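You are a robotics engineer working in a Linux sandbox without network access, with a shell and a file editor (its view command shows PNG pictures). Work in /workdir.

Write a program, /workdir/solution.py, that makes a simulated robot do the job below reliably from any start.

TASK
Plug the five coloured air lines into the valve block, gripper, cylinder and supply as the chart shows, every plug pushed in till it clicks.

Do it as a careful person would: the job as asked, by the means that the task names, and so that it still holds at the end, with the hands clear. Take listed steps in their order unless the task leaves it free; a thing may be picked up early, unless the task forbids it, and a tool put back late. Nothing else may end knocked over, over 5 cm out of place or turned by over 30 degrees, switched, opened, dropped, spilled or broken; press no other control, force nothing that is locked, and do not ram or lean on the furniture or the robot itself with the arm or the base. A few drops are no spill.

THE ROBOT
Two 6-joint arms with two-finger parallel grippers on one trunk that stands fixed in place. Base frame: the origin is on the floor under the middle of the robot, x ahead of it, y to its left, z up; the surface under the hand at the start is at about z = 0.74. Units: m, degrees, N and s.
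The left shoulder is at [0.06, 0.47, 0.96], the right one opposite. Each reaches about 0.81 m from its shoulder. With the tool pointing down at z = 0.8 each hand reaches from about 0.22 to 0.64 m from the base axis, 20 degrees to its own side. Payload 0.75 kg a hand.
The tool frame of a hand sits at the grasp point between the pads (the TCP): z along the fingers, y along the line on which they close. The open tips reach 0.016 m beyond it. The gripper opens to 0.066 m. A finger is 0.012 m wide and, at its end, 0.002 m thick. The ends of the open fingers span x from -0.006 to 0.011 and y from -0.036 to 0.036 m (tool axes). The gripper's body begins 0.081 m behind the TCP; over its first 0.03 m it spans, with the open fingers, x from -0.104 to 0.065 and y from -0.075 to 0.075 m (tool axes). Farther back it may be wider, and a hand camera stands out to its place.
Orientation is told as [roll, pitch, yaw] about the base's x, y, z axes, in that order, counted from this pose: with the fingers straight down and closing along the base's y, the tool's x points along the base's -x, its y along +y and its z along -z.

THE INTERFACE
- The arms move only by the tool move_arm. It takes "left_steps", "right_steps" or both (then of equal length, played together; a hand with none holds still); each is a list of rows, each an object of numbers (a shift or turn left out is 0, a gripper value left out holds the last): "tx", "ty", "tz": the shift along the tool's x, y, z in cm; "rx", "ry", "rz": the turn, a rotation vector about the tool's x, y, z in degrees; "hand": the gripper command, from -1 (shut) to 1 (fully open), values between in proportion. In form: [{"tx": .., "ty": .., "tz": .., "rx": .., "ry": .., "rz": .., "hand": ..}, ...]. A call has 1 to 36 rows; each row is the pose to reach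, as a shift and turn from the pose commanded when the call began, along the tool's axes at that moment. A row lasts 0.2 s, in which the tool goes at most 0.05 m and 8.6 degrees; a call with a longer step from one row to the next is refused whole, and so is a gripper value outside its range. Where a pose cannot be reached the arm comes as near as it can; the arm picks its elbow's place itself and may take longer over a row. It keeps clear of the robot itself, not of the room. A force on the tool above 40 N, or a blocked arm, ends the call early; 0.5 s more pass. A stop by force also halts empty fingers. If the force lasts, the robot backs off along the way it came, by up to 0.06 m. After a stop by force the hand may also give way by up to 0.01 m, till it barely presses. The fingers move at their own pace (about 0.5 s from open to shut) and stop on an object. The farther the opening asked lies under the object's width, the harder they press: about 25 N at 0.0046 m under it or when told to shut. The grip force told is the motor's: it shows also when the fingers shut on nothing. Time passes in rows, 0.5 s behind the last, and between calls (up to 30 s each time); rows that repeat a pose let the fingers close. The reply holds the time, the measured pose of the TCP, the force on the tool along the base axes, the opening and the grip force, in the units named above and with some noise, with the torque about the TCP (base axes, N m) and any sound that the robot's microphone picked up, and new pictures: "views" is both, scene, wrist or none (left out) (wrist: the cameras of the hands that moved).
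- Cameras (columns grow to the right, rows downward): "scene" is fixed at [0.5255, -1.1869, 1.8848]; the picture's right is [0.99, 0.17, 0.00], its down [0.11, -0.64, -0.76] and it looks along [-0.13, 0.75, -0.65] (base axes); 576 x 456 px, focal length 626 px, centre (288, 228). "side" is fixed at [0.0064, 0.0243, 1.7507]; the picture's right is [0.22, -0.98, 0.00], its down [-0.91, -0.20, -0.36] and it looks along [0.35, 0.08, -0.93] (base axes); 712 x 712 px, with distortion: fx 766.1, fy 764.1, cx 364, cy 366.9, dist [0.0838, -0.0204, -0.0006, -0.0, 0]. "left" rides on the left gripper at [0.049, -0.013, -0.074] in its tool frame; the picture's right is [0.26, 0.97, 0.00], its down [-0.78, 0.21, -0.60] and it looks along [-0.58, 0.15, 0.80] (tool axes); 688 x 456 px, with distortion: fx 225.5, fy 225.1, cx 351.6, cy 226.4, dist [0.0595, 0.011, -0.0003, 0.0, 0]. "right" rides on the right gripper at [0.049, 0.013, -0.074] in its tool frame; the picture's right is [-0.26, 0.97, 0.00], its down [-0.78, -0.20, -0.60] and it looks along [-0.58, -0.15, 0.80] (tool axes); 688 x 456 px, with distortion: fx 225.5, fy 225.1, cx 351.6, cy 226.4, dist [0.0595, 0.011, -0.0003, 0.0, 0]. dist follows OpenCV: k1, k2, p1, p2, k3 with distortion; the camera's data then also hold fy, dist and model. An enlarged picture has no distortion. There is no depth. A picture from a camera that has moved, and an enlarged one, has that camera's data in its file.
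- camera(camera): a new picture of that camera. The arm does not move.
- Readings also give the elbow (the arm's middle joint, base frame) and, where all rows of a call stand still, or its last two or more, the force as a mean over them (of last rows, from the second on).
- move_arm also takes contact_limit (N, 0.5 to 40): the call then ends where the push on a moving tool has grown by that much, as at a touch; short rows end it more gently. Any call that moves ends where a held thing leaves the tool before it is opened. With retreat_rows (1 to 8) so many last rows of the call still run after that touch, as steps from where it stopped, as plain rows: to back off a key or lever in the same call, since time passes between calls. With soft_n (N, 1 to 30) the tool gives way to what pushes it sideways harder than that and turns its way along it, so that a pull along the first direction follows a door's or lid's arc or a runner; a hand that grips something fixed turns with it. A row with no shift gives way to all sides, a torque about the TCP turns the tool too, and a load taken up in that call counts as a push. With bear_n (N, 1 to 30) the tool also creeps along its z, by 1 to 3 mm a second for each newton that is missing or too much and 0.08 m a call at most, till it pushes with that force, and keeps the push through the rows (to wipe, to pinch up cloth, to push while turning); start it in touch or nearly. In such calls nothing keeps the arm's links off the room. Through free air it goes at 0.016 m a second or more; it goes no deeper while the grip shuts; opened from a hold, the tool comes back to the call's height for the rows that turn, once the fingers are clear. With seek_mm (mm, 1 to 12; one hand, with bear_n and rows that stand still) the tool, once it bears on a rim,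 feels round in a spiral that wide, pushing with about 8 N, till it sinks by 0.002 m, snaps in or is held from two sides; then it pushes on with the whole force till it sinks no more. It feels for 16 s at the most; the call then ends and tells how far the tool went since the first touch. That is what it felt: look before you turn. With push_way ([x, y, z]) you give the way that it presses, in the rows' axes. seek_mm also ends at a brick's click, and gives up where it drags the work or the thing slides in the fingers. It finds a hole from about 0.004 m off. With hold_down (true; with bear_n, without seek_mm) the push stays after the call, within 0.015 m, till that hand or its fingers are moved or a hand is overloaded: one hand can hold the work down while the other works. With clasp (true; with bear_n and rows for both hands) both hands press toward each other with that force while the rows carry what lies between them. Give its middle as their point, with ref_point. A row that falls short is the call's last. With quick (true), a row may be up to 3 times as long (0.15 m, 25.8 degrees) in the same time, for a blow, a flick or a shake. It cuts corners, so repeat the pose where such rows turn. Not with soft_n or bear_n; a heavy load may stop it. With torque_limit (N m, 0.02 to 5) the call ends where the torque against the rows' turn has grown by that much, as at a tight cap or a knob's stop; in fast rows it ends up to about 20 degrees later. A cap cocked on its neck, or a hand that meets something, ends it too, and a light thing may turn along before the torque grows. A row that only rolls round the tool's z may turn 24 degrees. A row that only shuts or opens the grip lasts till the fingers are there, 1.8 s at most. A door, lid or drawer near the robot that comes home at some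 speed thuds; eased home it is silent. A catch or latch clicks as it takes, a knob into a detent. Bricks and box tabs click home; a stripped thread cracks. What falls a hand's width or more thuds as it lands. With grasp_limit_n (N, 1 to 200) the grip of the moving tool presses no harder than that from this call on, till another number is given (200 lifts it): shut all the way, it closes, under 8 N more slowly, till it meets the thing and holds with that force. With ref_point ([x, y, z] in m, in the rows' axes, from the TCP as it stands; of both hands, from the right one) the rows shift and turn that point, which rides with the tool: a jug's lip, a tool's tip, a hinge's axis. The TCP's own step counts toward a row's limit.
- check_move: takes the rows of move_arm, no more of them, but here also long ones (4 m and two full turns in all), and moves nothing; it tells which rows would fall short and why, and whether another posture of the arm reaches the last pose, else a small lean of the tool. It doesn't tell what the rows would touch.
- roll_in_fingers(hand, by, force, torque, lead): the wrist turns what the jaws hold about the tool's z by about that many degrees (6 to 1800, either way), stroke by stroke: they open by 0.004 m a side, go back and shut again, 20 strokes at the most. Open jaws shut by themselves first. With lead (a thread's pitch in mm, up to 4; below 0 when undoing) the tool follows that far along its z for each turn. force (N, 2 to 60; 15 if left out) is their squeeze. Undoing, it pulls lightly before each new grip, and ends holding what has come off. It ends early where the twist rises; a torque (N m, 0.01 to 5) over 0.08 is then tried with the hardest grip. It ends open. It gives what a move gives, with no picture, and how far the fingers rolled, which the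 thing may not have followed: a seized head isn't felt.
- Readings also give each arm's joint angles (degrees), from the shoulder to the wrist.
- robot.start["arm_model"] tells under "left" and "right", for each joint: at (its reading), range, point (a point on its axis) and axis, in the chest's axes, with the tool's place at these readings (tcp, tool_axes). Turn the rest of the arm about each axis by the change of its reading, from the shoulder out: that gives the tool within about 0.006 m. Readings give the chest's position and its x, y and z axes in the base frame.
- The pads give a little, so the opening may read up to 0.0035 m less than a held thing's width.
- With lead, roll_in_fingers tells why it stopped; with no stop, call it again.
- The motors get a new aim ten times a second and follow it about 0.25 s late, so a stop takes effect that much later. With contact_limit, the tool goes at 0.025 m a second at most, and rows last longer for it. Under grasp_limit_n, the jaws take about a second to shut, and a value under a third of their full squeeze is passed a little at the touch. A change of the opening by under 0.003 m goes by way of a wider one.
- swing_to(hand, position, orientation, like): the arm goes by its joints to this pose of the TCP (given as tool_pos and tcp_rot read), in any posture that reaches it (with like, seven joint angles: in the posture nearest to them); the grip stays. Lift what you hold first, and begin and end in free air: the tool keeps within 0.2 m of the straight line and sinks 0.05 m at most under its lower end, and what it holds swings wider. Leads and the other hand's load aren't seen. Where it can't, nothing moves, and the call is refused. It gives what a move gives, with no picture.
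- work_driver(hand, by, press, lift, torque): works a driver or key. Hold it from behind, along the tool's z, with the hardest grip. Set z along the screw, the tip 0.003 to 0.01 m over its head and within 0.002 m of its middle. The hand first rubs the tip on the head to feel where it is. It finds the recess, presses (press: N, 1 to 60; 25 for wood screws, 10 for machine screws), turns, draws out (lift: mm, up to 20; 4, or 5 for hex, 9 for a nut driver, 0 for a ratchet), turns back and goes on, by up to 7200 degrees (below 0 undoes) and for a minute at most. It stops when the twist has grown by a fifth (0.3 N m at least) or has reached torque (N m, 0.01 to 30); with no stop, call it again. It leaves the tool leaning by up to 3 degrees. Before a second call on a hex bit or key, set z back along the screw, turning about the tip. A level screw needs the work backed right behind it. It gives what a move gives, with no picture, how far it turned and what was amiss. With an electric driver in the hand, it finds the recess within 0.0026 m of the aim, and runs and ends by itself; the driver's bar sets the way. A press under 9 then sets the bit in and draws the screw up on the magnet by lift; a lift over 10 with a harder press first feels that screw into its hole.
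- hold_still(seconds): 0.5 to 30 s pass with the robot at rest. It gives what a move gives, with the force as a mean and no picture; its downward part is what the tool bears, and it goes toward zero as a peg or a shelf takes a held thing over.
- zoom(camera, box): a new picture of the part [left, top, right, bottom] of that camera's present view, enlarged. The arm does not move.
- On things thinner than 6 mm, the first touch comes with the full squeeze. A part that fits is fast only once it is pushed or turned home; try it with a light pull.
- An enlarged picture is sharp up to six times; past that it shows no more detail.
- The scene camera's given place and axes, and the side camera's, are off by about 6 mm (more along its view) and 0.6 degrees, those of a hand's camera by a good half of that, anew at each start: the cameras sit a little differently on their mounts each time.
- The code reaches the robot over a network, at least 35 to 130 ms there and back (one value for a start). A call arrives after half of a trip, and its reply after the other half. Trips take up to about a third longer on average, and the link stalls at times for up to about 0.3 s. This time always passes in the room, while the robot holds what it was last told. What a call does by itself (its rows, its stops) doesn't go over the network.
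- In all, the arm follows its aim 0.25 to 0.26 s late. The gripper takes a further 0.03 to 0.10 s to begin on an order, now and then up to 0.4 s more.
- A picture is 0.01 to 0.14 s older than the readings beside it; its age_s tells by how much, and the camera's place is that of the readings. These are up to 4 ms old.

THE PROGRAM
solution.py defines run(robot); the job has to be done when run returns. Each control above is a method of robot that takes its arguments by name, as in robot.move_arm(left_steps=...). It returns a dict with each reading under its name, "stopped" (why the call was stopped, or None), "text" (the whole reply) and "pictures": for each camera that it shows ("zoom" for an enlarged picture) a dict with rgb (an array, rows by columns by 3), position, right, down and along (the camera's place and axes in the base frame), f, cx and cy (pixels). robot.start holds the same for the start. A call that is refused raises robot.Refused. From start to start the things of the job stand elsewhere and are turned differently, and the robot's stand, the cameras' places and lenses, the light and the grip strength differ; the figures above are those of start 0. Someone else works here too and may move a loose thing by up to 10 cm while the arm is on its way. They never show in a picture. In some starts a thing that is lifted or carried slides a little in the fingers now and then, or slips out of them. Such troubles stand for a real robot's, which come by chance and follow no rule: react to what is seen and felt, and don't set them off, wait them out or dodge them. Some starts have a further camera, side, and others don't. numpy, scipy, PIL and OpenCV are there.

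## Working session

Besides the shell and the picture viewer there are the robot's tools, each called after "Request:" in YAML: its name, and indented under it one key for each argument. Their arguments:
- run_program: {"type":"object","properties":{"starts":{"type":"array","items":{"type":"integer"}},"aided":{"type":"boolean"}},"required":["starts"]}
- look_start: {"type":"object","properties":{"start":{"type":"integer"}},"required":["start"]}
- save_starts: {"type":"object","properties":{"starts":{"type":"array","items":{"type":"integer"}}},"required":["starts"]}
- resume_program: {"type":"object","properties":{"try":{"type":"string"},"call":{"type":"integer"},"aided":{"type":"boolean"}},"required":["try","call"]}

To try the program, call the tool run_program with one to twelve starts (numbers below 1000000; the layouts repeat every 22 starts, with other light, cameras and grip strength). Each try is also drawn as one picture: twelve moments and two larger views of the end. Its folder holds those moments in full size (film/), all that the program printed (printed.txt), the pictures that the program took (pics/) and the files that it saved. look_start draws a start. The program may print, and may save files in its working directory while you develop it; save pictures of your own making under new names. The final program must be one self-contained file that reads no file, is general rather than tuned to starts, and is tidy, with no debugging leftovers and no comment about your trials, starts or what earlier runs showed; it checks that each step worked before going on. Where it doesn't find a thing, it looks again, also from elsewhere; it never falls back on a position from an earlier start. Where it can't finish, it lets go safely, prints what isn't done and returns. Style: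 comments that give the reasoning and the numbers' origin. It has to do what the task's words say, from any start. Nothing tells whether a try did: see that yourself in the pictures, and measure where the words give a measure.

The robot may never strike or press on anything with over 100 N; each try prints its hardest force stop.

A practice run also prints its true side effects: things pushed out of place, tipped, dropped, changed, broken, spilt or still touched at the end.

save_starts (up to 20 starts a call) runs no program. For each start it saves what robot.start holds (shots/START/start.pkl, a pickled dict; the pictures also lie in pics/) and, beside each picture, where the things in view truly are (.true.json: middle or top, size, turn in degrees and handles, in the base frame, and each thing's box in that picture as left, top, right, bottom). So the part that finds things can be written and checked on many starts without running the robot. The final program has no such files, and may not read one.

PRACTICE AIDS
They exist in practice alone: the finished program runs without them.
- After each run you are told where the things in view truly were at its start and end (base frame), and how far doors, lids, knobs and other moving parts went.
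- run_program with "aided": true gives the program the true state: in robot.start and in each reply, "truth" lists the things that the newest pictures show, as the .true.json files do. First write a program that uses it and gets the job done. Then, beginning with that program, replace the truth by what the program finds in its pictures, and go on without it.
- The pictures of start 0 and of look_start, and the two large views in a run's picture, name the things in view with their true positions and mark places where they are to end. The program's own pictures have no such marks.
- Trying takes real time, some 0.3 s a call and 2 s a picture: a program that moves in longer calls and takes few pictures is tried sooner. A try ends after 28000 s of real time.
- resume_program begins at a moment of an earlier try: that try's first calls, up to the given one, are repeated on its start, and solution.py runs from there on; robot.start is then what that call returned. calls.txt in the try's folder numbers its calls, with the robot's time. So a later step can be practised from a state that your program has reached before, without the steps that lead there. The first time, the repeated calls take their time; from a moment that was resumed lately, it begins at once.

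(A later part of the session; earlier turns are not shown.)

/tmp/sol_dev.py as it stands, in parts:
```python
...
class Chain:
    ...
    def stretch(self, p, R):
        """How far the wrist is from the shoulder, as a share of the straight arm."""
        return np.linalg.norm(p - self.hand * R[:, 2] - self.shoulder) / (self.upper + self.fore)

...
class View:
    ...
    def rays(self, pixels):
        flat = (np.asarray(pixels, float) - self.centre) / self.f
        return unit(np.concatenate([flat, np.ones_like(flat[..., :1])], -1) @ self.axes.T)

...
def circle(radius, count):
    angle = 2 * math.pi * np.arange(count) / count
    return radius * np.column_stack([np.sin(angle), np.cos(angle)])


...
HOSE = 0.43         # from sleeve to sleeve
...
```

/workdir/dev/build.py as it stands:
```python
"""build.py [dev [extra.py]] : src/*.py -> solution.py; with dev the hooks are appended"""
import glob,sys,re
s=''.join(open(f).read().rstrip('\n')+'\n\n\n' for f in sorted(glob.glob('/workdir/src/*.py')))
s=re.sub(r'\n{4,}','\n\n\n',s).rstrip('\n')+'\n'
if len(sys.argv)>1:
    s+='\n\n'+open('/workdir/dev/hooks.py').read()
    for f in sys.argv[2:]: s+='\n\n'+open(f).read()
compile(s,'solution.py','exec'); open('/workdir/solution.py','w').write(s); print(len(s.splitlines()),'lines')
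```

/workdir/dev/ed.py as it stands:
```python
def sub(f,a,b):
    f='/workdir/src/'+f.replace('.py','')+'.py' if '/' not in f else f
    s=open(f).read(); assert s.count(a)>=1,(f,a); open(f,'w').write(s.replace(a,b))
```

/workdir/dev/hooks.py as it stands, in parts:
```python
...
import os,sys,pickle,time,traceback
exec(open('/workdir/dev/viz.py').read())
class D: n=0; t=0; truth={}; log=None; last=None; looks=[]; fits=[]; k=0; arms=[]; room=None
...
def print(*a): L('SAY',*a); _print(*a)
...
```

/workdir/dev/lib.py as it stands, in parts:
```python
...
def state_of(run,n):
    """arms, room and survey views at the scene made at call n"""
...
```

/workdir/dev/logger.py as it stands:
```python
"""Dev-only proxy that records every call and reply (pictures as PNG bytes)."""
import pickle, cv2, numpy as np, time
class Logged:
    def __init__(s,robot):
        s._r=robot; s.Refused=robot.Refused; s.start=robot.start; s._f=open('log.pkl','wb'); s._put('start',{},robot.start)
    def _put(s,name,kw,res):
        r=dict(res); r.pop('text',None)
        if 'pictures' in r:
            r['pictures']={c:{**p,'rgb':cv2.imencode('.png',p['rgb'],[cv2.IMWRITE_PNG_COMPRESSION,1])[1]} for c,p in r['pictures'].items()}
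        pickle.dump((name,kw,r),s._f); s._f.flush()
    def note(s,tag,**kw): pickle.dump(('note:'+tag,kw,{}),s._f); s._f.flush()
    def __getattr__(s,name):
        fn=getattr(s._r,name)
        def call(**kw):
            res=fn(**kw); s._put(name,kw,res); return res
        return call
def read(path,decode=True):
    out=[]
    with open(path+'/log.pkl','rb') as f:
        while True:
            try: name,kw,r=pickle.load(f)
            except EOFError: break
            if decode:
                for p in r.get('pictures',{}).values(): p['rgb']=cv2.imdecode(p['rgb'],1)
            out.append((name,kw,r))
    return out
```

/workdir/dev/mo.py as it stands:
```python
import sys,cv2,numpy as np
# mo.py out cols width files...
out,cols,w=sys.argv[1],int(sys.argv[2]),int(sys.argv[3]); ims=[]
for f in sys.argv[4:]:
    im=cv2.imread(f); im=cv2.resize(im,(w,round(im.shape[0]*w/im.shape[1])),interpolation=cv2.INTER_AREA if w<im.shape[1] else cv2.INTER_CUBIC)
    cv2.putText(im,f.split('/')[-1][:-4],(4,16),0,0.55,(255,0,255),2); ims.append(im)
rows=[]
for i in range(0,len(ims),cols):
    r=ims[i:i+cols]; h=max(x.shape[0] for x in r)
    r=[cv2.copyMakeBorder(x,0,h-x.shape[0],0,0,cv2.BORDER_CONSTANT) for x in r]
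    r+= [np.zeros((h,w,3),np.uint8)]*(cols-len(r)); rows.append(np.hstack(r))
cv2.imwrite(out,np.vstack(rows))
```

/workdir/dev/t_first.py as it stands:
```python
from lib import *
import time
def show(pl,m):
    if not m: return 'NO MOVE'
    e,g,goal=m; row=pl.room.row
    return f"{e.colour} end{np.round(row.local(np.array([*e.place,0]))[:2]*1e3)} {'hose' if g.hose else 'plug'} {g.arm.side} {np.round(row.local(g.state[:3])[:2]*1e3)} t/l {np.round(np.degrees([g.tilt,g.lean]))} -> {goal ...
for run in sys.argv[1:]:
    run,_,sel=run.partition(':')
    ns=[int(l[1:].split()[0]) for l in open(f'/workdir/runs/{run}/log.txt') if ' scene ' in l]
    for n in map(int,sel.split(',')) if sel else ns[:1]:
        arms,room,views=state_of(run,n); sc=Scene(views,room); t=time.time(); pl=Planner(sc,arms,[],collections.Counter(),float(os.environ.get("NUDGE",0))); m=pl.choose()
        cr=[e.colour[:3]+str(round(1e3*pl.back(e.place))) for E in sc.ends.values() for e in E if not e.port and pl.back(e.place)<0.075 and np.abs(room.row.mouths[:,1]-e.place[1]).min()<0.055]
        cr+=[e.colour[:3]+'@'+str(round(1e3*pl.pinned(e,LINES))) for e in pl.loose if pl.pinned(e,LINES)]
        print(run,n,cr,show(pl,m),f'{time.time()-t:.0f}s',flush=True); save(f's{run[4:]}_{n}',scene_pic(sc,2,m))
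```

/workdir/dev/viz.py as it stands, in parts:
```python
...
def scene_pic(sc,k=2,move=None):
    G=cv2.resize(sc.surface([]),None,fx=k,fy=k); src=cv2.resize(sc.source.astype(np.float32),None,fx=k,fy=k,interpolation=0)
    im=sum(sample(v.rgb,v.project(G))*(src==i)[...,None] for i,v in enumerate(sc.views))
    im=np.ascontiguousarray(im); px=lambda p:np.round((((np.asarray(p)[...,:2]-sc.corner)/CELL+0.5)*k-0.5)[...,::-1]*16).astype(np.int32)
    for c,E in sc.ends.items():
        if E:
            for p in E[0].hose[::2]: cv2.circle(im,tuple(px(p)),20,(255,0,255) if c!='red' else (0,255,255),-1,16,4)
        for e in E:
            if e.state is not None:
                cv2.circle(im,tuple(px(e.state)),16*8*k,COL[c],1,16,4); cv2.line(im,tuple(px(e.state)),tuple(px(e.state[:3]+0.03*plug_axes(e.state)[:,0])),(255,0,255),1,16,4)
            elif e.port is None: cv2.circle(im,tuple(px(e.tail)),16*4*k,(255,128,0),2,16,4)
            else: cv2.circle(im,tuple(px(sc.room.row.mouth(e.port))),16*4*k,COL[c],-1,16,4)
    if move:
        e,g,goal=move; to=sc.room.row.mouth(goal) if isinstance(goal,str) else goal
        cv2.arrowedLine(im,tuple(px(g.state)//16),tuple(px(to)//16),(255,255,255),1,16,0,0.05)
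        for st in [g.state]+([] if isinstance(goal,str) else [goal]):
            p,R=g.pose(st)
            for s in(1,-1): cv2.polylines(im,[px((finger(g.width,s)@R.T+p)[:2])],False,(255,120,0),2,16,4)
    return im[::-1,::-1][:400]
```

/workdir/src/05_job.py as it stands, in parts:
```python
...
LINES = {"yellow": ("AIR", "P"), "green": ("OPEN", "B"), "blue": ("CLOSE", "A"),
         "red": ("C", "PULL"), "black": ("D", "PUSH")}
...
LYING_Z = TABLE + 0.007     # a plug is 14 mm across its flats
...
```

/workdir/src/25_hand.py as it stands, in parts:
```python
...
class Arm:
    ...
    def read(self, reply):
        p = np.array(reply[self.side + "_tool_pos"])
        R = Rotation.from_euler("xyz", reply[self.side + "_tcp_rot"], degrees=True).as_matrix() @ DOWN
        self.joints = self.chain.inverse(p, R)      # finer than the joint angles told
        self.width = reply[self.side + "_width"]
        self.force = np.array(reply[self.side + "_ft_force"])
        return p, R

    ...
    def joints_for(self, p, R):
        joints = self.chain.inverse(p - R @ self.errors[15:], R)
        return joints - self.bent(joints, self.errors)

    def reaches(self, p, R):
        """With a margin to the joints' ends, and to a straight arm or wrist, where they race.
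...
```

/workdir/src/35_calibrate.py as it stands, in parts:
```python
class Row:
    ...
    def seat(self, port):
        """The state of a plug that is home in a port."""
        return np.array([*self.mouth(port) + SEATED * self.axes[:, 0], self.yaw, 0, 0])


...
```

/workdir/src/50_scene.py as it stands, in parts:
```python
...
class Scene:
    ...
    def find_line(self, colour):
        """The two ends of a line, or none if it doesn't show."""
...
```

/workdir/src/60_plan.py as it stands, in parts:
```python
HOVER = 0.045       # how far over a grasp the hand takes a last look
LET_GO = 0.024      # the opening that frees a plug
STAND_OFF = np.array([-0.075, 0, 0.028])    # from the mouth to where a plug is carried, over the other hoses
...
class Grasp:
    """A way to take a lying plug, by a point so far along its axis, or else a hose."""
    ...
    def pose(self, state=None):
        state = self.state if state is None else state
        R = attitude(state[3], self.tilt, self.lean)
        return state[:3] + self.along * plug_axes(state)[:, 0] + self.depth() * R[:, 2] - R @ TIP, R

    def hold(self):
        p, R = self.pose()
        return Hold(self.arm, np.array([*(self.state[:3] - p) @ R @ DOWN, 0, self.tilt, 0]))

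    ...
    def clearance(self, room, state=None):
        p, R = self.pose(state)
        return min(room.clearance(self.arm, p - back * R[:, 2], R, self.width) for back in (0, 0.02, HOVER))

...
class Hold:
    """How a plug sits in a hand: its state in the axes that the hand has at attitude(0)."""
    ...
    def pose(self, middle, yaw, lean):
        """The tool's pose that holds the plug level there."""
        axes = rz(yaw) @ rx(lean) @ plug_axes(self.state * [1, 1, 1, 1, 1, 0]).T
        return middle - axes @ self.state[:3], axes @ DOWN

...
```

View /workdir/v/a.png

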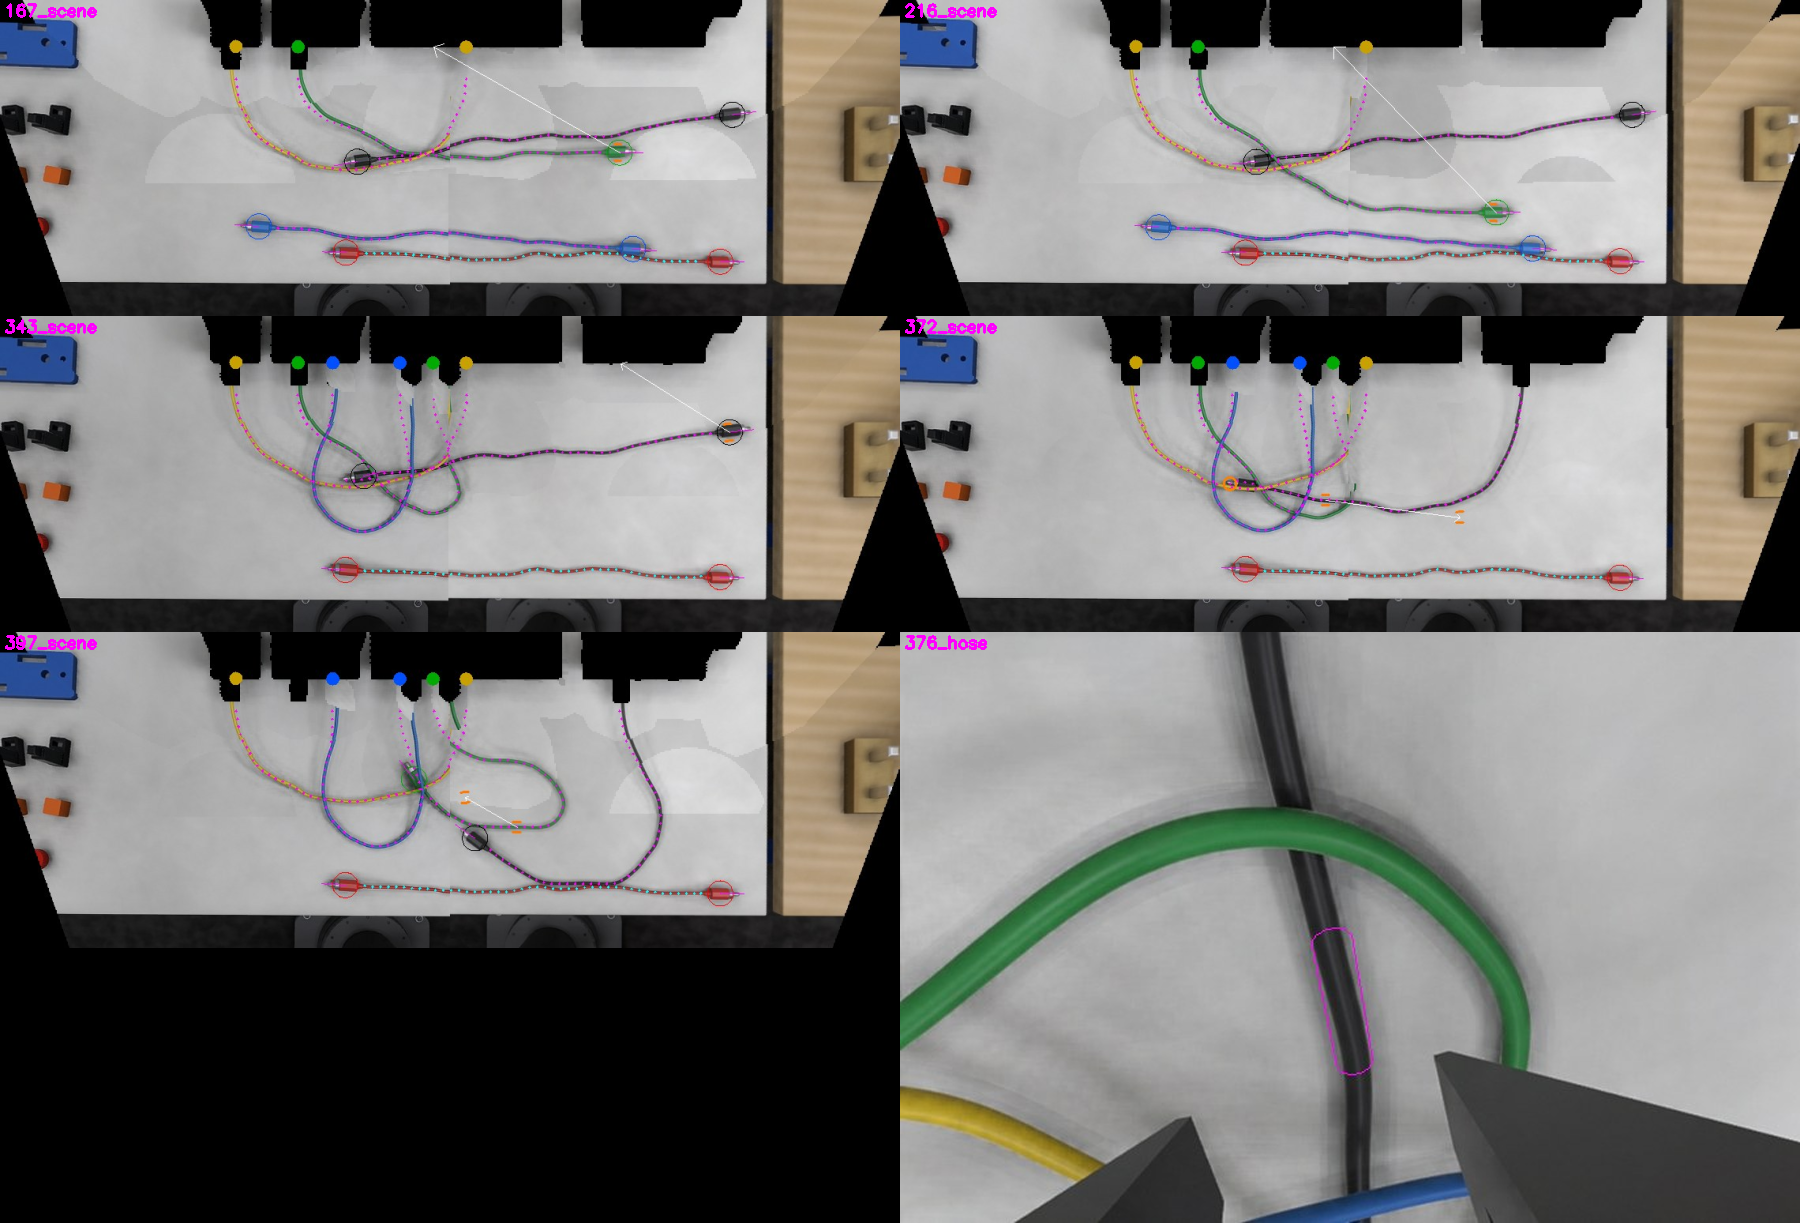

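```bash
cd /workdir; cat runs/03[0-2]_start*/log.txt | grep " scene " | grep -oE "(yel|gre|blu|red|bla):[SsL]{2}[0-9]+" | sed -E 's/.*:([SsL]{2})([0-9]+)/\2/' | sort -n | uniq -c | awk '{printf "%s:%s ",$2,$1}'; echo; grep -E "(yel|gre|blu|red|bla):[SsL]{2}([0-9]{2}|[123][0-9]{2}|40[05])( |$)" runs/03[0-2]_start*/log.txt | sed -E 's/\/log.txt:\[ *([0-9]+).*\] (yel.*)/ \1 \2/' | cut -c6-100 | awk '!s[$1]++'
```

```text
100:1 160:13 165:2 170:1 175:3 180:10 185:1 225:16 230:5 235:2 250:1 265:1 275:1 285:1 300:1 305:1 310:3 315:10 320:3 325:3 330:1 335:3 340:2 345:3 350:3 355:4 360:10 370:2 390:1 395:5 400:4 405:21 410:20 415:17 420:40 425:244 430:1343 435:959 440:76 445:5 450:1 470:1 475:3 
030_start47 161 yel:SS430 gre:SL265 blu:LL430 red:LL430 bla:LL430
030_start50 218 yel:SS435 gre:SS360 blu:LL430 red:LL430 bla:LL430
030_start58 106 yel:LL430 gre:SS405 blu:LL435 red:LL435 bla:LL430
030_start64 488 yel:SS430 gre:SS430 blu:SS425 red:SS430 bla:SS170
030_start65 371 yel:SS430 gre:SS350 blu:S?80 red:SS430 bla:S?470
030_start73 229 yel:SS430 gre:SS315 blu:SL435 red:LL435 bla:LL430
030_start75 355 yel:SS425 gre:SL430 blu:SS440 red:LL430 bla:LL330
030_start78 212 yel:SS425 gre:SS305 blu:LL435 red:LL435 bla:LL430
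030_start82 247 yel:LL435 gre:SS425 blu:SS225 red:LL435 bla:LL435
031_start67 275 yel:SS430 gre:SS430 blu:SS320 red:LL430 bla:LL435
031_start69 219 yel:SS430 gre:SS370 blu:LL430 red:LL435 bla:LL430
031_start80 193 yel:SS430 gre:SS340 blu:SL430 red:LL435 bla:LL435
031_start83 156 yel:LL430 gre:SS315 blu:LL430 red:LL430 bla:LL430
031_start95 162 yel:LL435 gre:SS315 blu:SL435 red:LL430 bla:LL435
032_start114 126 yel:LL430 gre:SS335 blu:LL430 red:LL435 bla:LL430
032_start116 372 yel:SS435 gre:SS395 blu:SS435 red:LL435 bla:S?475
032_start117 137 yel:LL435 gre:SS405 blu:LL435 red:LL430 bla:LL435
032_start121 113 yel:LL435 gre:SS315 blu:LL435 red:LL435 bla:LL430
032_start126 262 yel:LL430 gre:LL435 blu:SS165 red:LL435 bla:LH1155
```

```bash
cd /workdir/dev; python3 mo.py ../v/a.png 3 620 ../runs/030_start47/dbg/161_scene.jpg ../runs/030_start50/dbg/218_scene.jpg ../runs/030_start64/dbg/488_scene.jpg ../runs/030_start73/dbg/229_scene.jpg ../runs/030_start82/dbg/247_scene.jpg ../runs/031_start67/dbg/275_scene.jpg ../runs/031_start69/dbg/219_scene.jpg ../runs/031_start80/dbg/193_scene.jpg ../runs/031_start83/dbg/156_scene.jpg ../runs/032_start114/dbg/126_scene.jpg ../runs/032_start121/dbg/113_scene.jpg ../runs/032_start126/dbg/262_scene.jpg
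```

```text
(no output)
```

View /workdir/v/a.png

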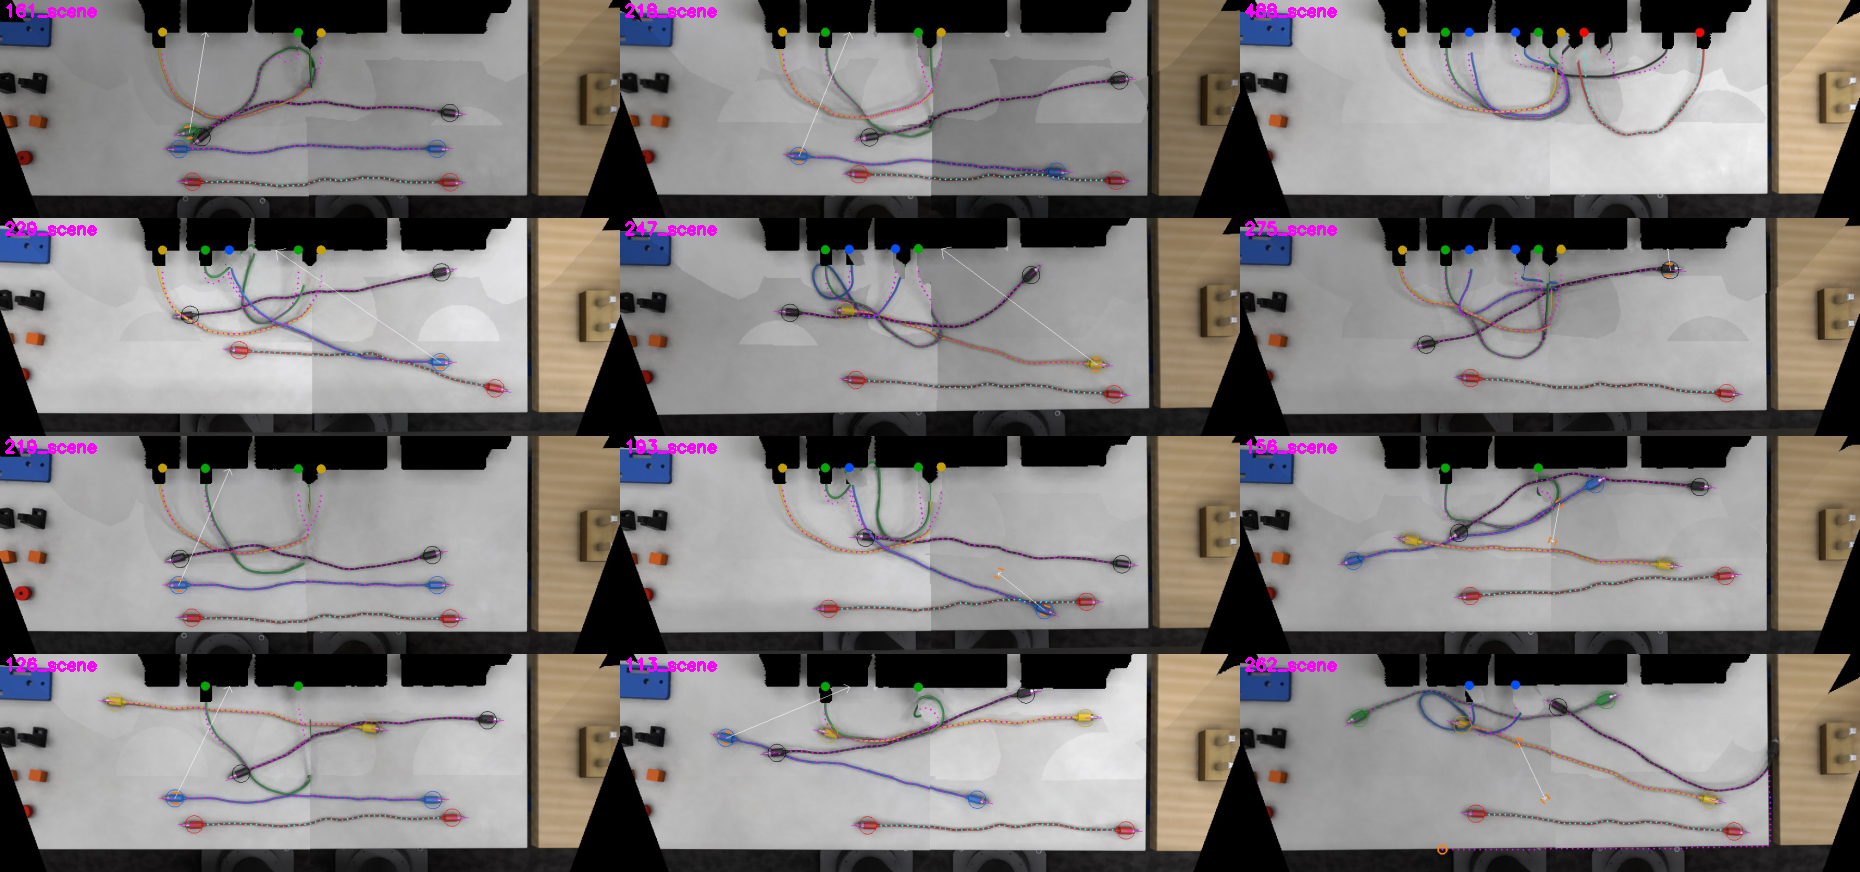

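```bash
cd /workdir/dev; cat > /tmp/e1.py <<'E'
import sys; sys.path.insert(0,'/workdir/dev')
from ed import sub
sub('50_scene','''        self.ends = {colour: self.find_line(colour) for colour in LINES}
''','''        self.strays = {colour: np.zeros((0, 3)) for colour in LINES}    # hose that the tracing has cut off
        self.ends = {colour: self.find_line(colour) for colour in LINES}
''')
sub('50_scene','''        # A hose that curls back lies lower than the map took it to, so its points move on along their rays.
        walked = 0.005 * np.arange(len(hose))
''','''        walked = 0.005 * np.arange(len(hose))
        if walked[-1] < HOSE - 0.015:
            shown = self.grids[colour][self.maps[colour] > 0.8]
            traced = cKDTree(np.vstack([hose[:, :2], *(end.place for end in ends)]))
            self.strays[colour] = shown[traced.query(shown[:, :2])[0] > 0.016]    # a plug is within that of its middle
        # A hose that curls back lies lower than the map took it to, so its points move on along their rays.
''')
sub('50_scene','''            hose = without.hose[8:] if without in ends else ends[0].hose
''','''            hose = np.vstack([without.hose[8:] if without in ends else ends[0].hose, self.strays[ends[0].colour]])
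''')
E
python3 /tmp/e1.py
python3 - <<'E'
import re
s=open('/workdir/dev/viz.py').read()
s=s.replace("        for e in E:\n","        for p in sc.strays[c]: cv2.circle(im,tuple(px(p)),16,(0,255,255),-1,16,4)\n        for e in E:\n",1)
open('/workdir/dev/viz.py','w').write(s)
E
python3 t_first.py 032_start116:372 031_start80:193 031_start83:156 032_start126:262 030_start64:488 030_start65:371;  python3 mo.py ../v/a.png 2 900 ../v/sstart{116_372,80_193,83_156,126_262,64_488,65_371}.png
```

```text
032_start116 372 [] black end[-153. -119.] hose right [-180. -299.] t/l [5. 0.] -> [-210. -530.] 2s
031_start80 193 ['bla@89'] blue end[-264. -479.] plug right [-264. -479.] t/l [ 20. -10.] -> [-195. -395.] 1s
031_start83 156 ['blu30', 'bla36', 'blu@59'] blue end[-170.   91.] plug left [-170.   91.] t/l [20.  0.] -> CLOSE 1s
032_start126 262 ['yel72', 'gre30', 'bla41', 'yel@59'] black end[-164. -664.] hose right [-178. -650.] t/l [5. 0.] -> [-255. -590.] 0s
030_start64 488 [] NO MOVE 0s
030_start65 371 ['blu@87'] blue end[-172. -411.] plug left [-172. -411.] t/l [36. 10.] -> A 1s
```

View /workdir/v/a.png

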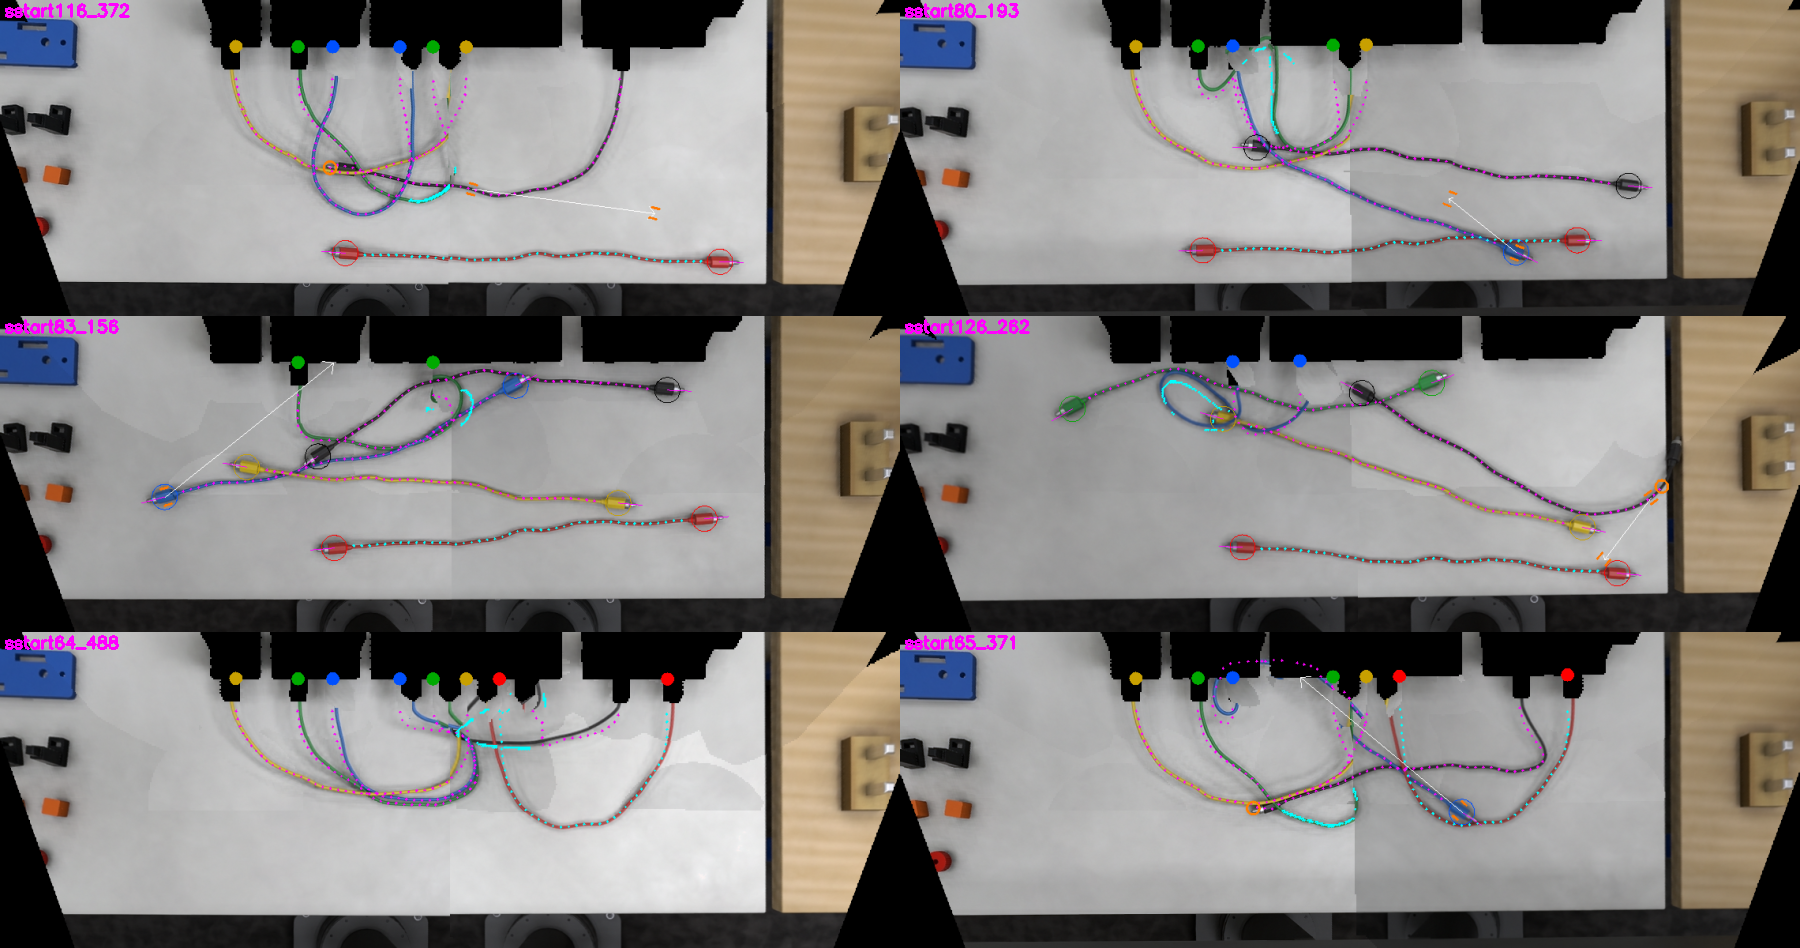

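```bash
cd /workdir/dev; cat > /tmp/t.py <<'E'
import sys; sys.path.insert(0,'/workdir/dev')
from lib import *
arms,room,views=state_of('032_start116',167); arm=arms[1]; row=room.row
g=Grasp(arm,np.array([0.35,-0.2,LYING_Z,0,0,0]),math.radians(36),0,0.022,-0.003)
hs=[Grasp(arm,g.state,g.tilt+p,0,0.022,-0.003).hold() for p in np.radians([-5,0,5])]+[Hold(arm,np.array([-1.7e-3,-0.2e-3,-13.6e-3,*np.radians([0.1,35.7,0.2])]))]
for h in hs:
    print(h.state[:3]*1e3,np.degrees(h.state[3:]))
    for lean in np.radians([0,8,-8,16,-16,24,-24,32,-32,40,-40]):
        p,R=h.pose(row.seat('B')[:3],row.yaw,lean)
        r=[arm.reaches(p,R),arm.reaches(p+STAND_OFF,R),arm.reaches(p-HOVER*R[:,2],R)]
        c=min(room.clearance(arm, p - back * R[:, 2], R, width) for back, width in ((0, 0.013), (0, LET_GO), (0.02, LET_GO)))
        if r[0] or abs(lean)<0.2: print('  ',round(math.degrees(lean)),r,round(arm.chain.stretch(p,R),3),round(c*1e3,1),np.degrees(arm.joints_for(p,R)).round())
E
python3 /tmp/t.py
```

```text
[ -1.43   0.   -14.38] [ 0. 31.  0.]
   0 [np.False_, np.False_, np.False_] 1.049 11.0 [ 54.  78.  12. -27.  73.  53.]
   8 [np.False_, np.True_, np.False_] 1.015 6.9 [ 53.  78.  12. -22.  67.  54.]
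   -8 [np.False_, np.False_, np.False_] 1.084 11.3 [ 55.  78.  12. -31.  80.  51.]
   24 [np.True_, np.True_, np.True_] 0.952 2.2 [ 50.  62.  47. -18.  35.  62.]
   32 [np.True_, np.True_, np.True_] 0.924 0.0 [ 48.  59.  56. -13.  23.  62.]
   40 [np.True_, np.False_, np.False_] 0.9 0.0 [47. 57. 63.  0. 12. 52.]
[ -1.57   0.   -15.18] [ 0. 36.  0.]
   0 [np.False_, np.True_, np.False_] 1.034 10.1 [ 55.  79.  12. -32.  71.  56.]
   8 [np.False_, np.True_, np.True_] 1.001 6.1 [ 54.  79.  12. -28.  64.  58.]
   -8 [np.False_, np.False_, np.False_] 1.067 11.7 [ 56.  79.  12. -35.  77.  53.]
   24 [np.True_, np.True_, np.True_] 0.94 1.7 [ 51.  61.  51. -30.  32.  74.]
   32 [np.True_, np.True_, np.True_] 0.914 0.0 [ 50.  58.  60. -32.  20.  81.]
[ -1.74   0.   -16.  ] [ 0. 41.  0.]
   0 [np.False_, np.True_, np.False_] 1.02 9.1 [ 56.  80.  12. -37.  68.  59.]
   8 [np.False_, np.True_, np.True_] 0.989 5.7 [ 55.  72.  29. -37.  55.  68.]
   -8 [np.False_, np.False_, np.False_] 1.052 12.3 [ 57.  80.  12. -40.  74.  56.]
   16 [np.True_, np.True_, np.True_] 0.959 4.4 [ 54.  65.  44. -40.  41.  78.]
   24 [np.True_, np.True_, np.True_] 0.931 1.0 [ 53.  61.  54. -44.  30.  88.]
   32 [np.True_, np.True_, np.True_] 0.906 0.0 [ 51.  58.  62. -53.  20. 102.]
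   40 [np.True_, np.True_, np.True_] 0.884 0.0 [ 50.  57.  67. -80.  12. 133.]
[ -1.7  -0.2 -13.6] [ 0.1 35.7  0.2]
   0 [np.False_, np.True_, np.False_] 1.036 9.5 [ 55.  79.  12. -31.  71.  55.]
   8 [np.False_, np.True_, np.True_] 1.003 5.9 [ 54.  79.  12. -28.  64.  58.]
   -8 [np.False_, np.False_, np.False_] 1.069 10.7 [ 56.  79.  12. -35.  77.  53.]
   24 [np.True_, np.True_, np.True_] 0.943 1.0 [ 51.  62.  51. -29.  32.  73.]
   32 [np.True_, np.True_, np.True_] 0.916 0.0 [ 50.  59.  59. -31.  20.  79.]
```

```bash
cd /workdir/dev; cat > /tmp/e1.py <<'E'
import sys; sys.path.insert(0,'/workdir/dev')
from ed import sub
sub('60_plan','''    for lean in np.radians([0, 8, -8, 16, -16, 24, -24, 32, -32, 40, -40]):
        p, R''','''    for lean in np.radians(sorted(range(-40, 41, 4), key=abs)):
        if options and abs(lean) > min(options)[0]:
            break
        p, R''')
E
python3 /tmp/e1.py; python3 t_first.py 032_start116:167,191 031_start87 031_start69 031_start80 031_start86 031_start100 031_start79 031_start81 031_start83 031_start84 031_start85 031_start67 031_start95; cd ..; mkdir -p bak/011; cp src/*.py bak/011/; python3 dev/build.py dev
```

```text
032_start116 167 ['bla@93'] green end[-133. -486.] plug right [-133. -486.] t/l [36.  0.] -> B 1s
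032_start116 191 ['bla@143'] green end[-166. -459.] plug right [-166. -459.] t/l [36.  0.] -> B 1s
031_start87 52 ['yel21', 'yel65', 'gre20', 'gre@23'] yellow end[-21. -73.] plug left [-21. -73.] t/l [ 12. -20.] -> [-90. -65.] 2s
031_start69 44 ['yel42', 'gre63', 'bla57'] black end[-57. -81.] plug left [-57. -81.] t/l [ 12. -10.] -> [-165.  -80.] 0s
031_start80 44 ['gre37'] green end[ -37. -403.] plug right [ -37. -403.] t/l [20. 20.] -> B 1s
031_start86 44 [] green end[-100.   49.] plug left [-100.   49.] t/l [20.  0.] -> OPEN 1s
031_start100 44 ['gre10', 'gre27', 'gre@25'] green end[-10. -70.] hose left [ -23. -158.] t/l [  5. -22.] -> [ -90. -170.] 2s
031_start79 44 ['yel54', 'yel10', 'gre60', 'bla10'] black end[ -10. -563.] hose right [ -13. -519.] t/l [ 5. 22.] -> [-150. -530.] 2s
031_start81 44 ['yel4', 'gre35', 'gre5'] yellow end[  -4. -413.] hose left [ -53. -289.] t/l [ 5. 12.] -> [-180. -260.] 2s
031_start83 44 ['gre2', 'blu62', 'bla36', 'bla63'] green end[-2. 45.] hose left [-14. -43.] t/l [  5. -22.] -> [-75. -50.] 1s
031_start84 44 ['yel57', 'gre10', 'bla41', 'bla@59'] yellow end[ -57. -407.] plug right [ -57. -407.] t/l [20. 20.] -> P 1s
031_start85 44 ['yel49', 'yel61', 'blu10'] yellow end[ -61. -567.] plug right [ -61. -567.] t/l [20. 10.] -> [-105. -560.] 1s
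031_start67 44 ['blu9', 'bla23'] green end[-121.  -39.] plug left [-121.  -39.] t/l [20.  0.] -> OPEN 1s
031_start95 44 ['bla43', 'bla37'] black end[-37. -51.] plug left [-37. -51.] t/l [ 20. -20.] -> [-120.  -65.] 0s
1807 lines
```

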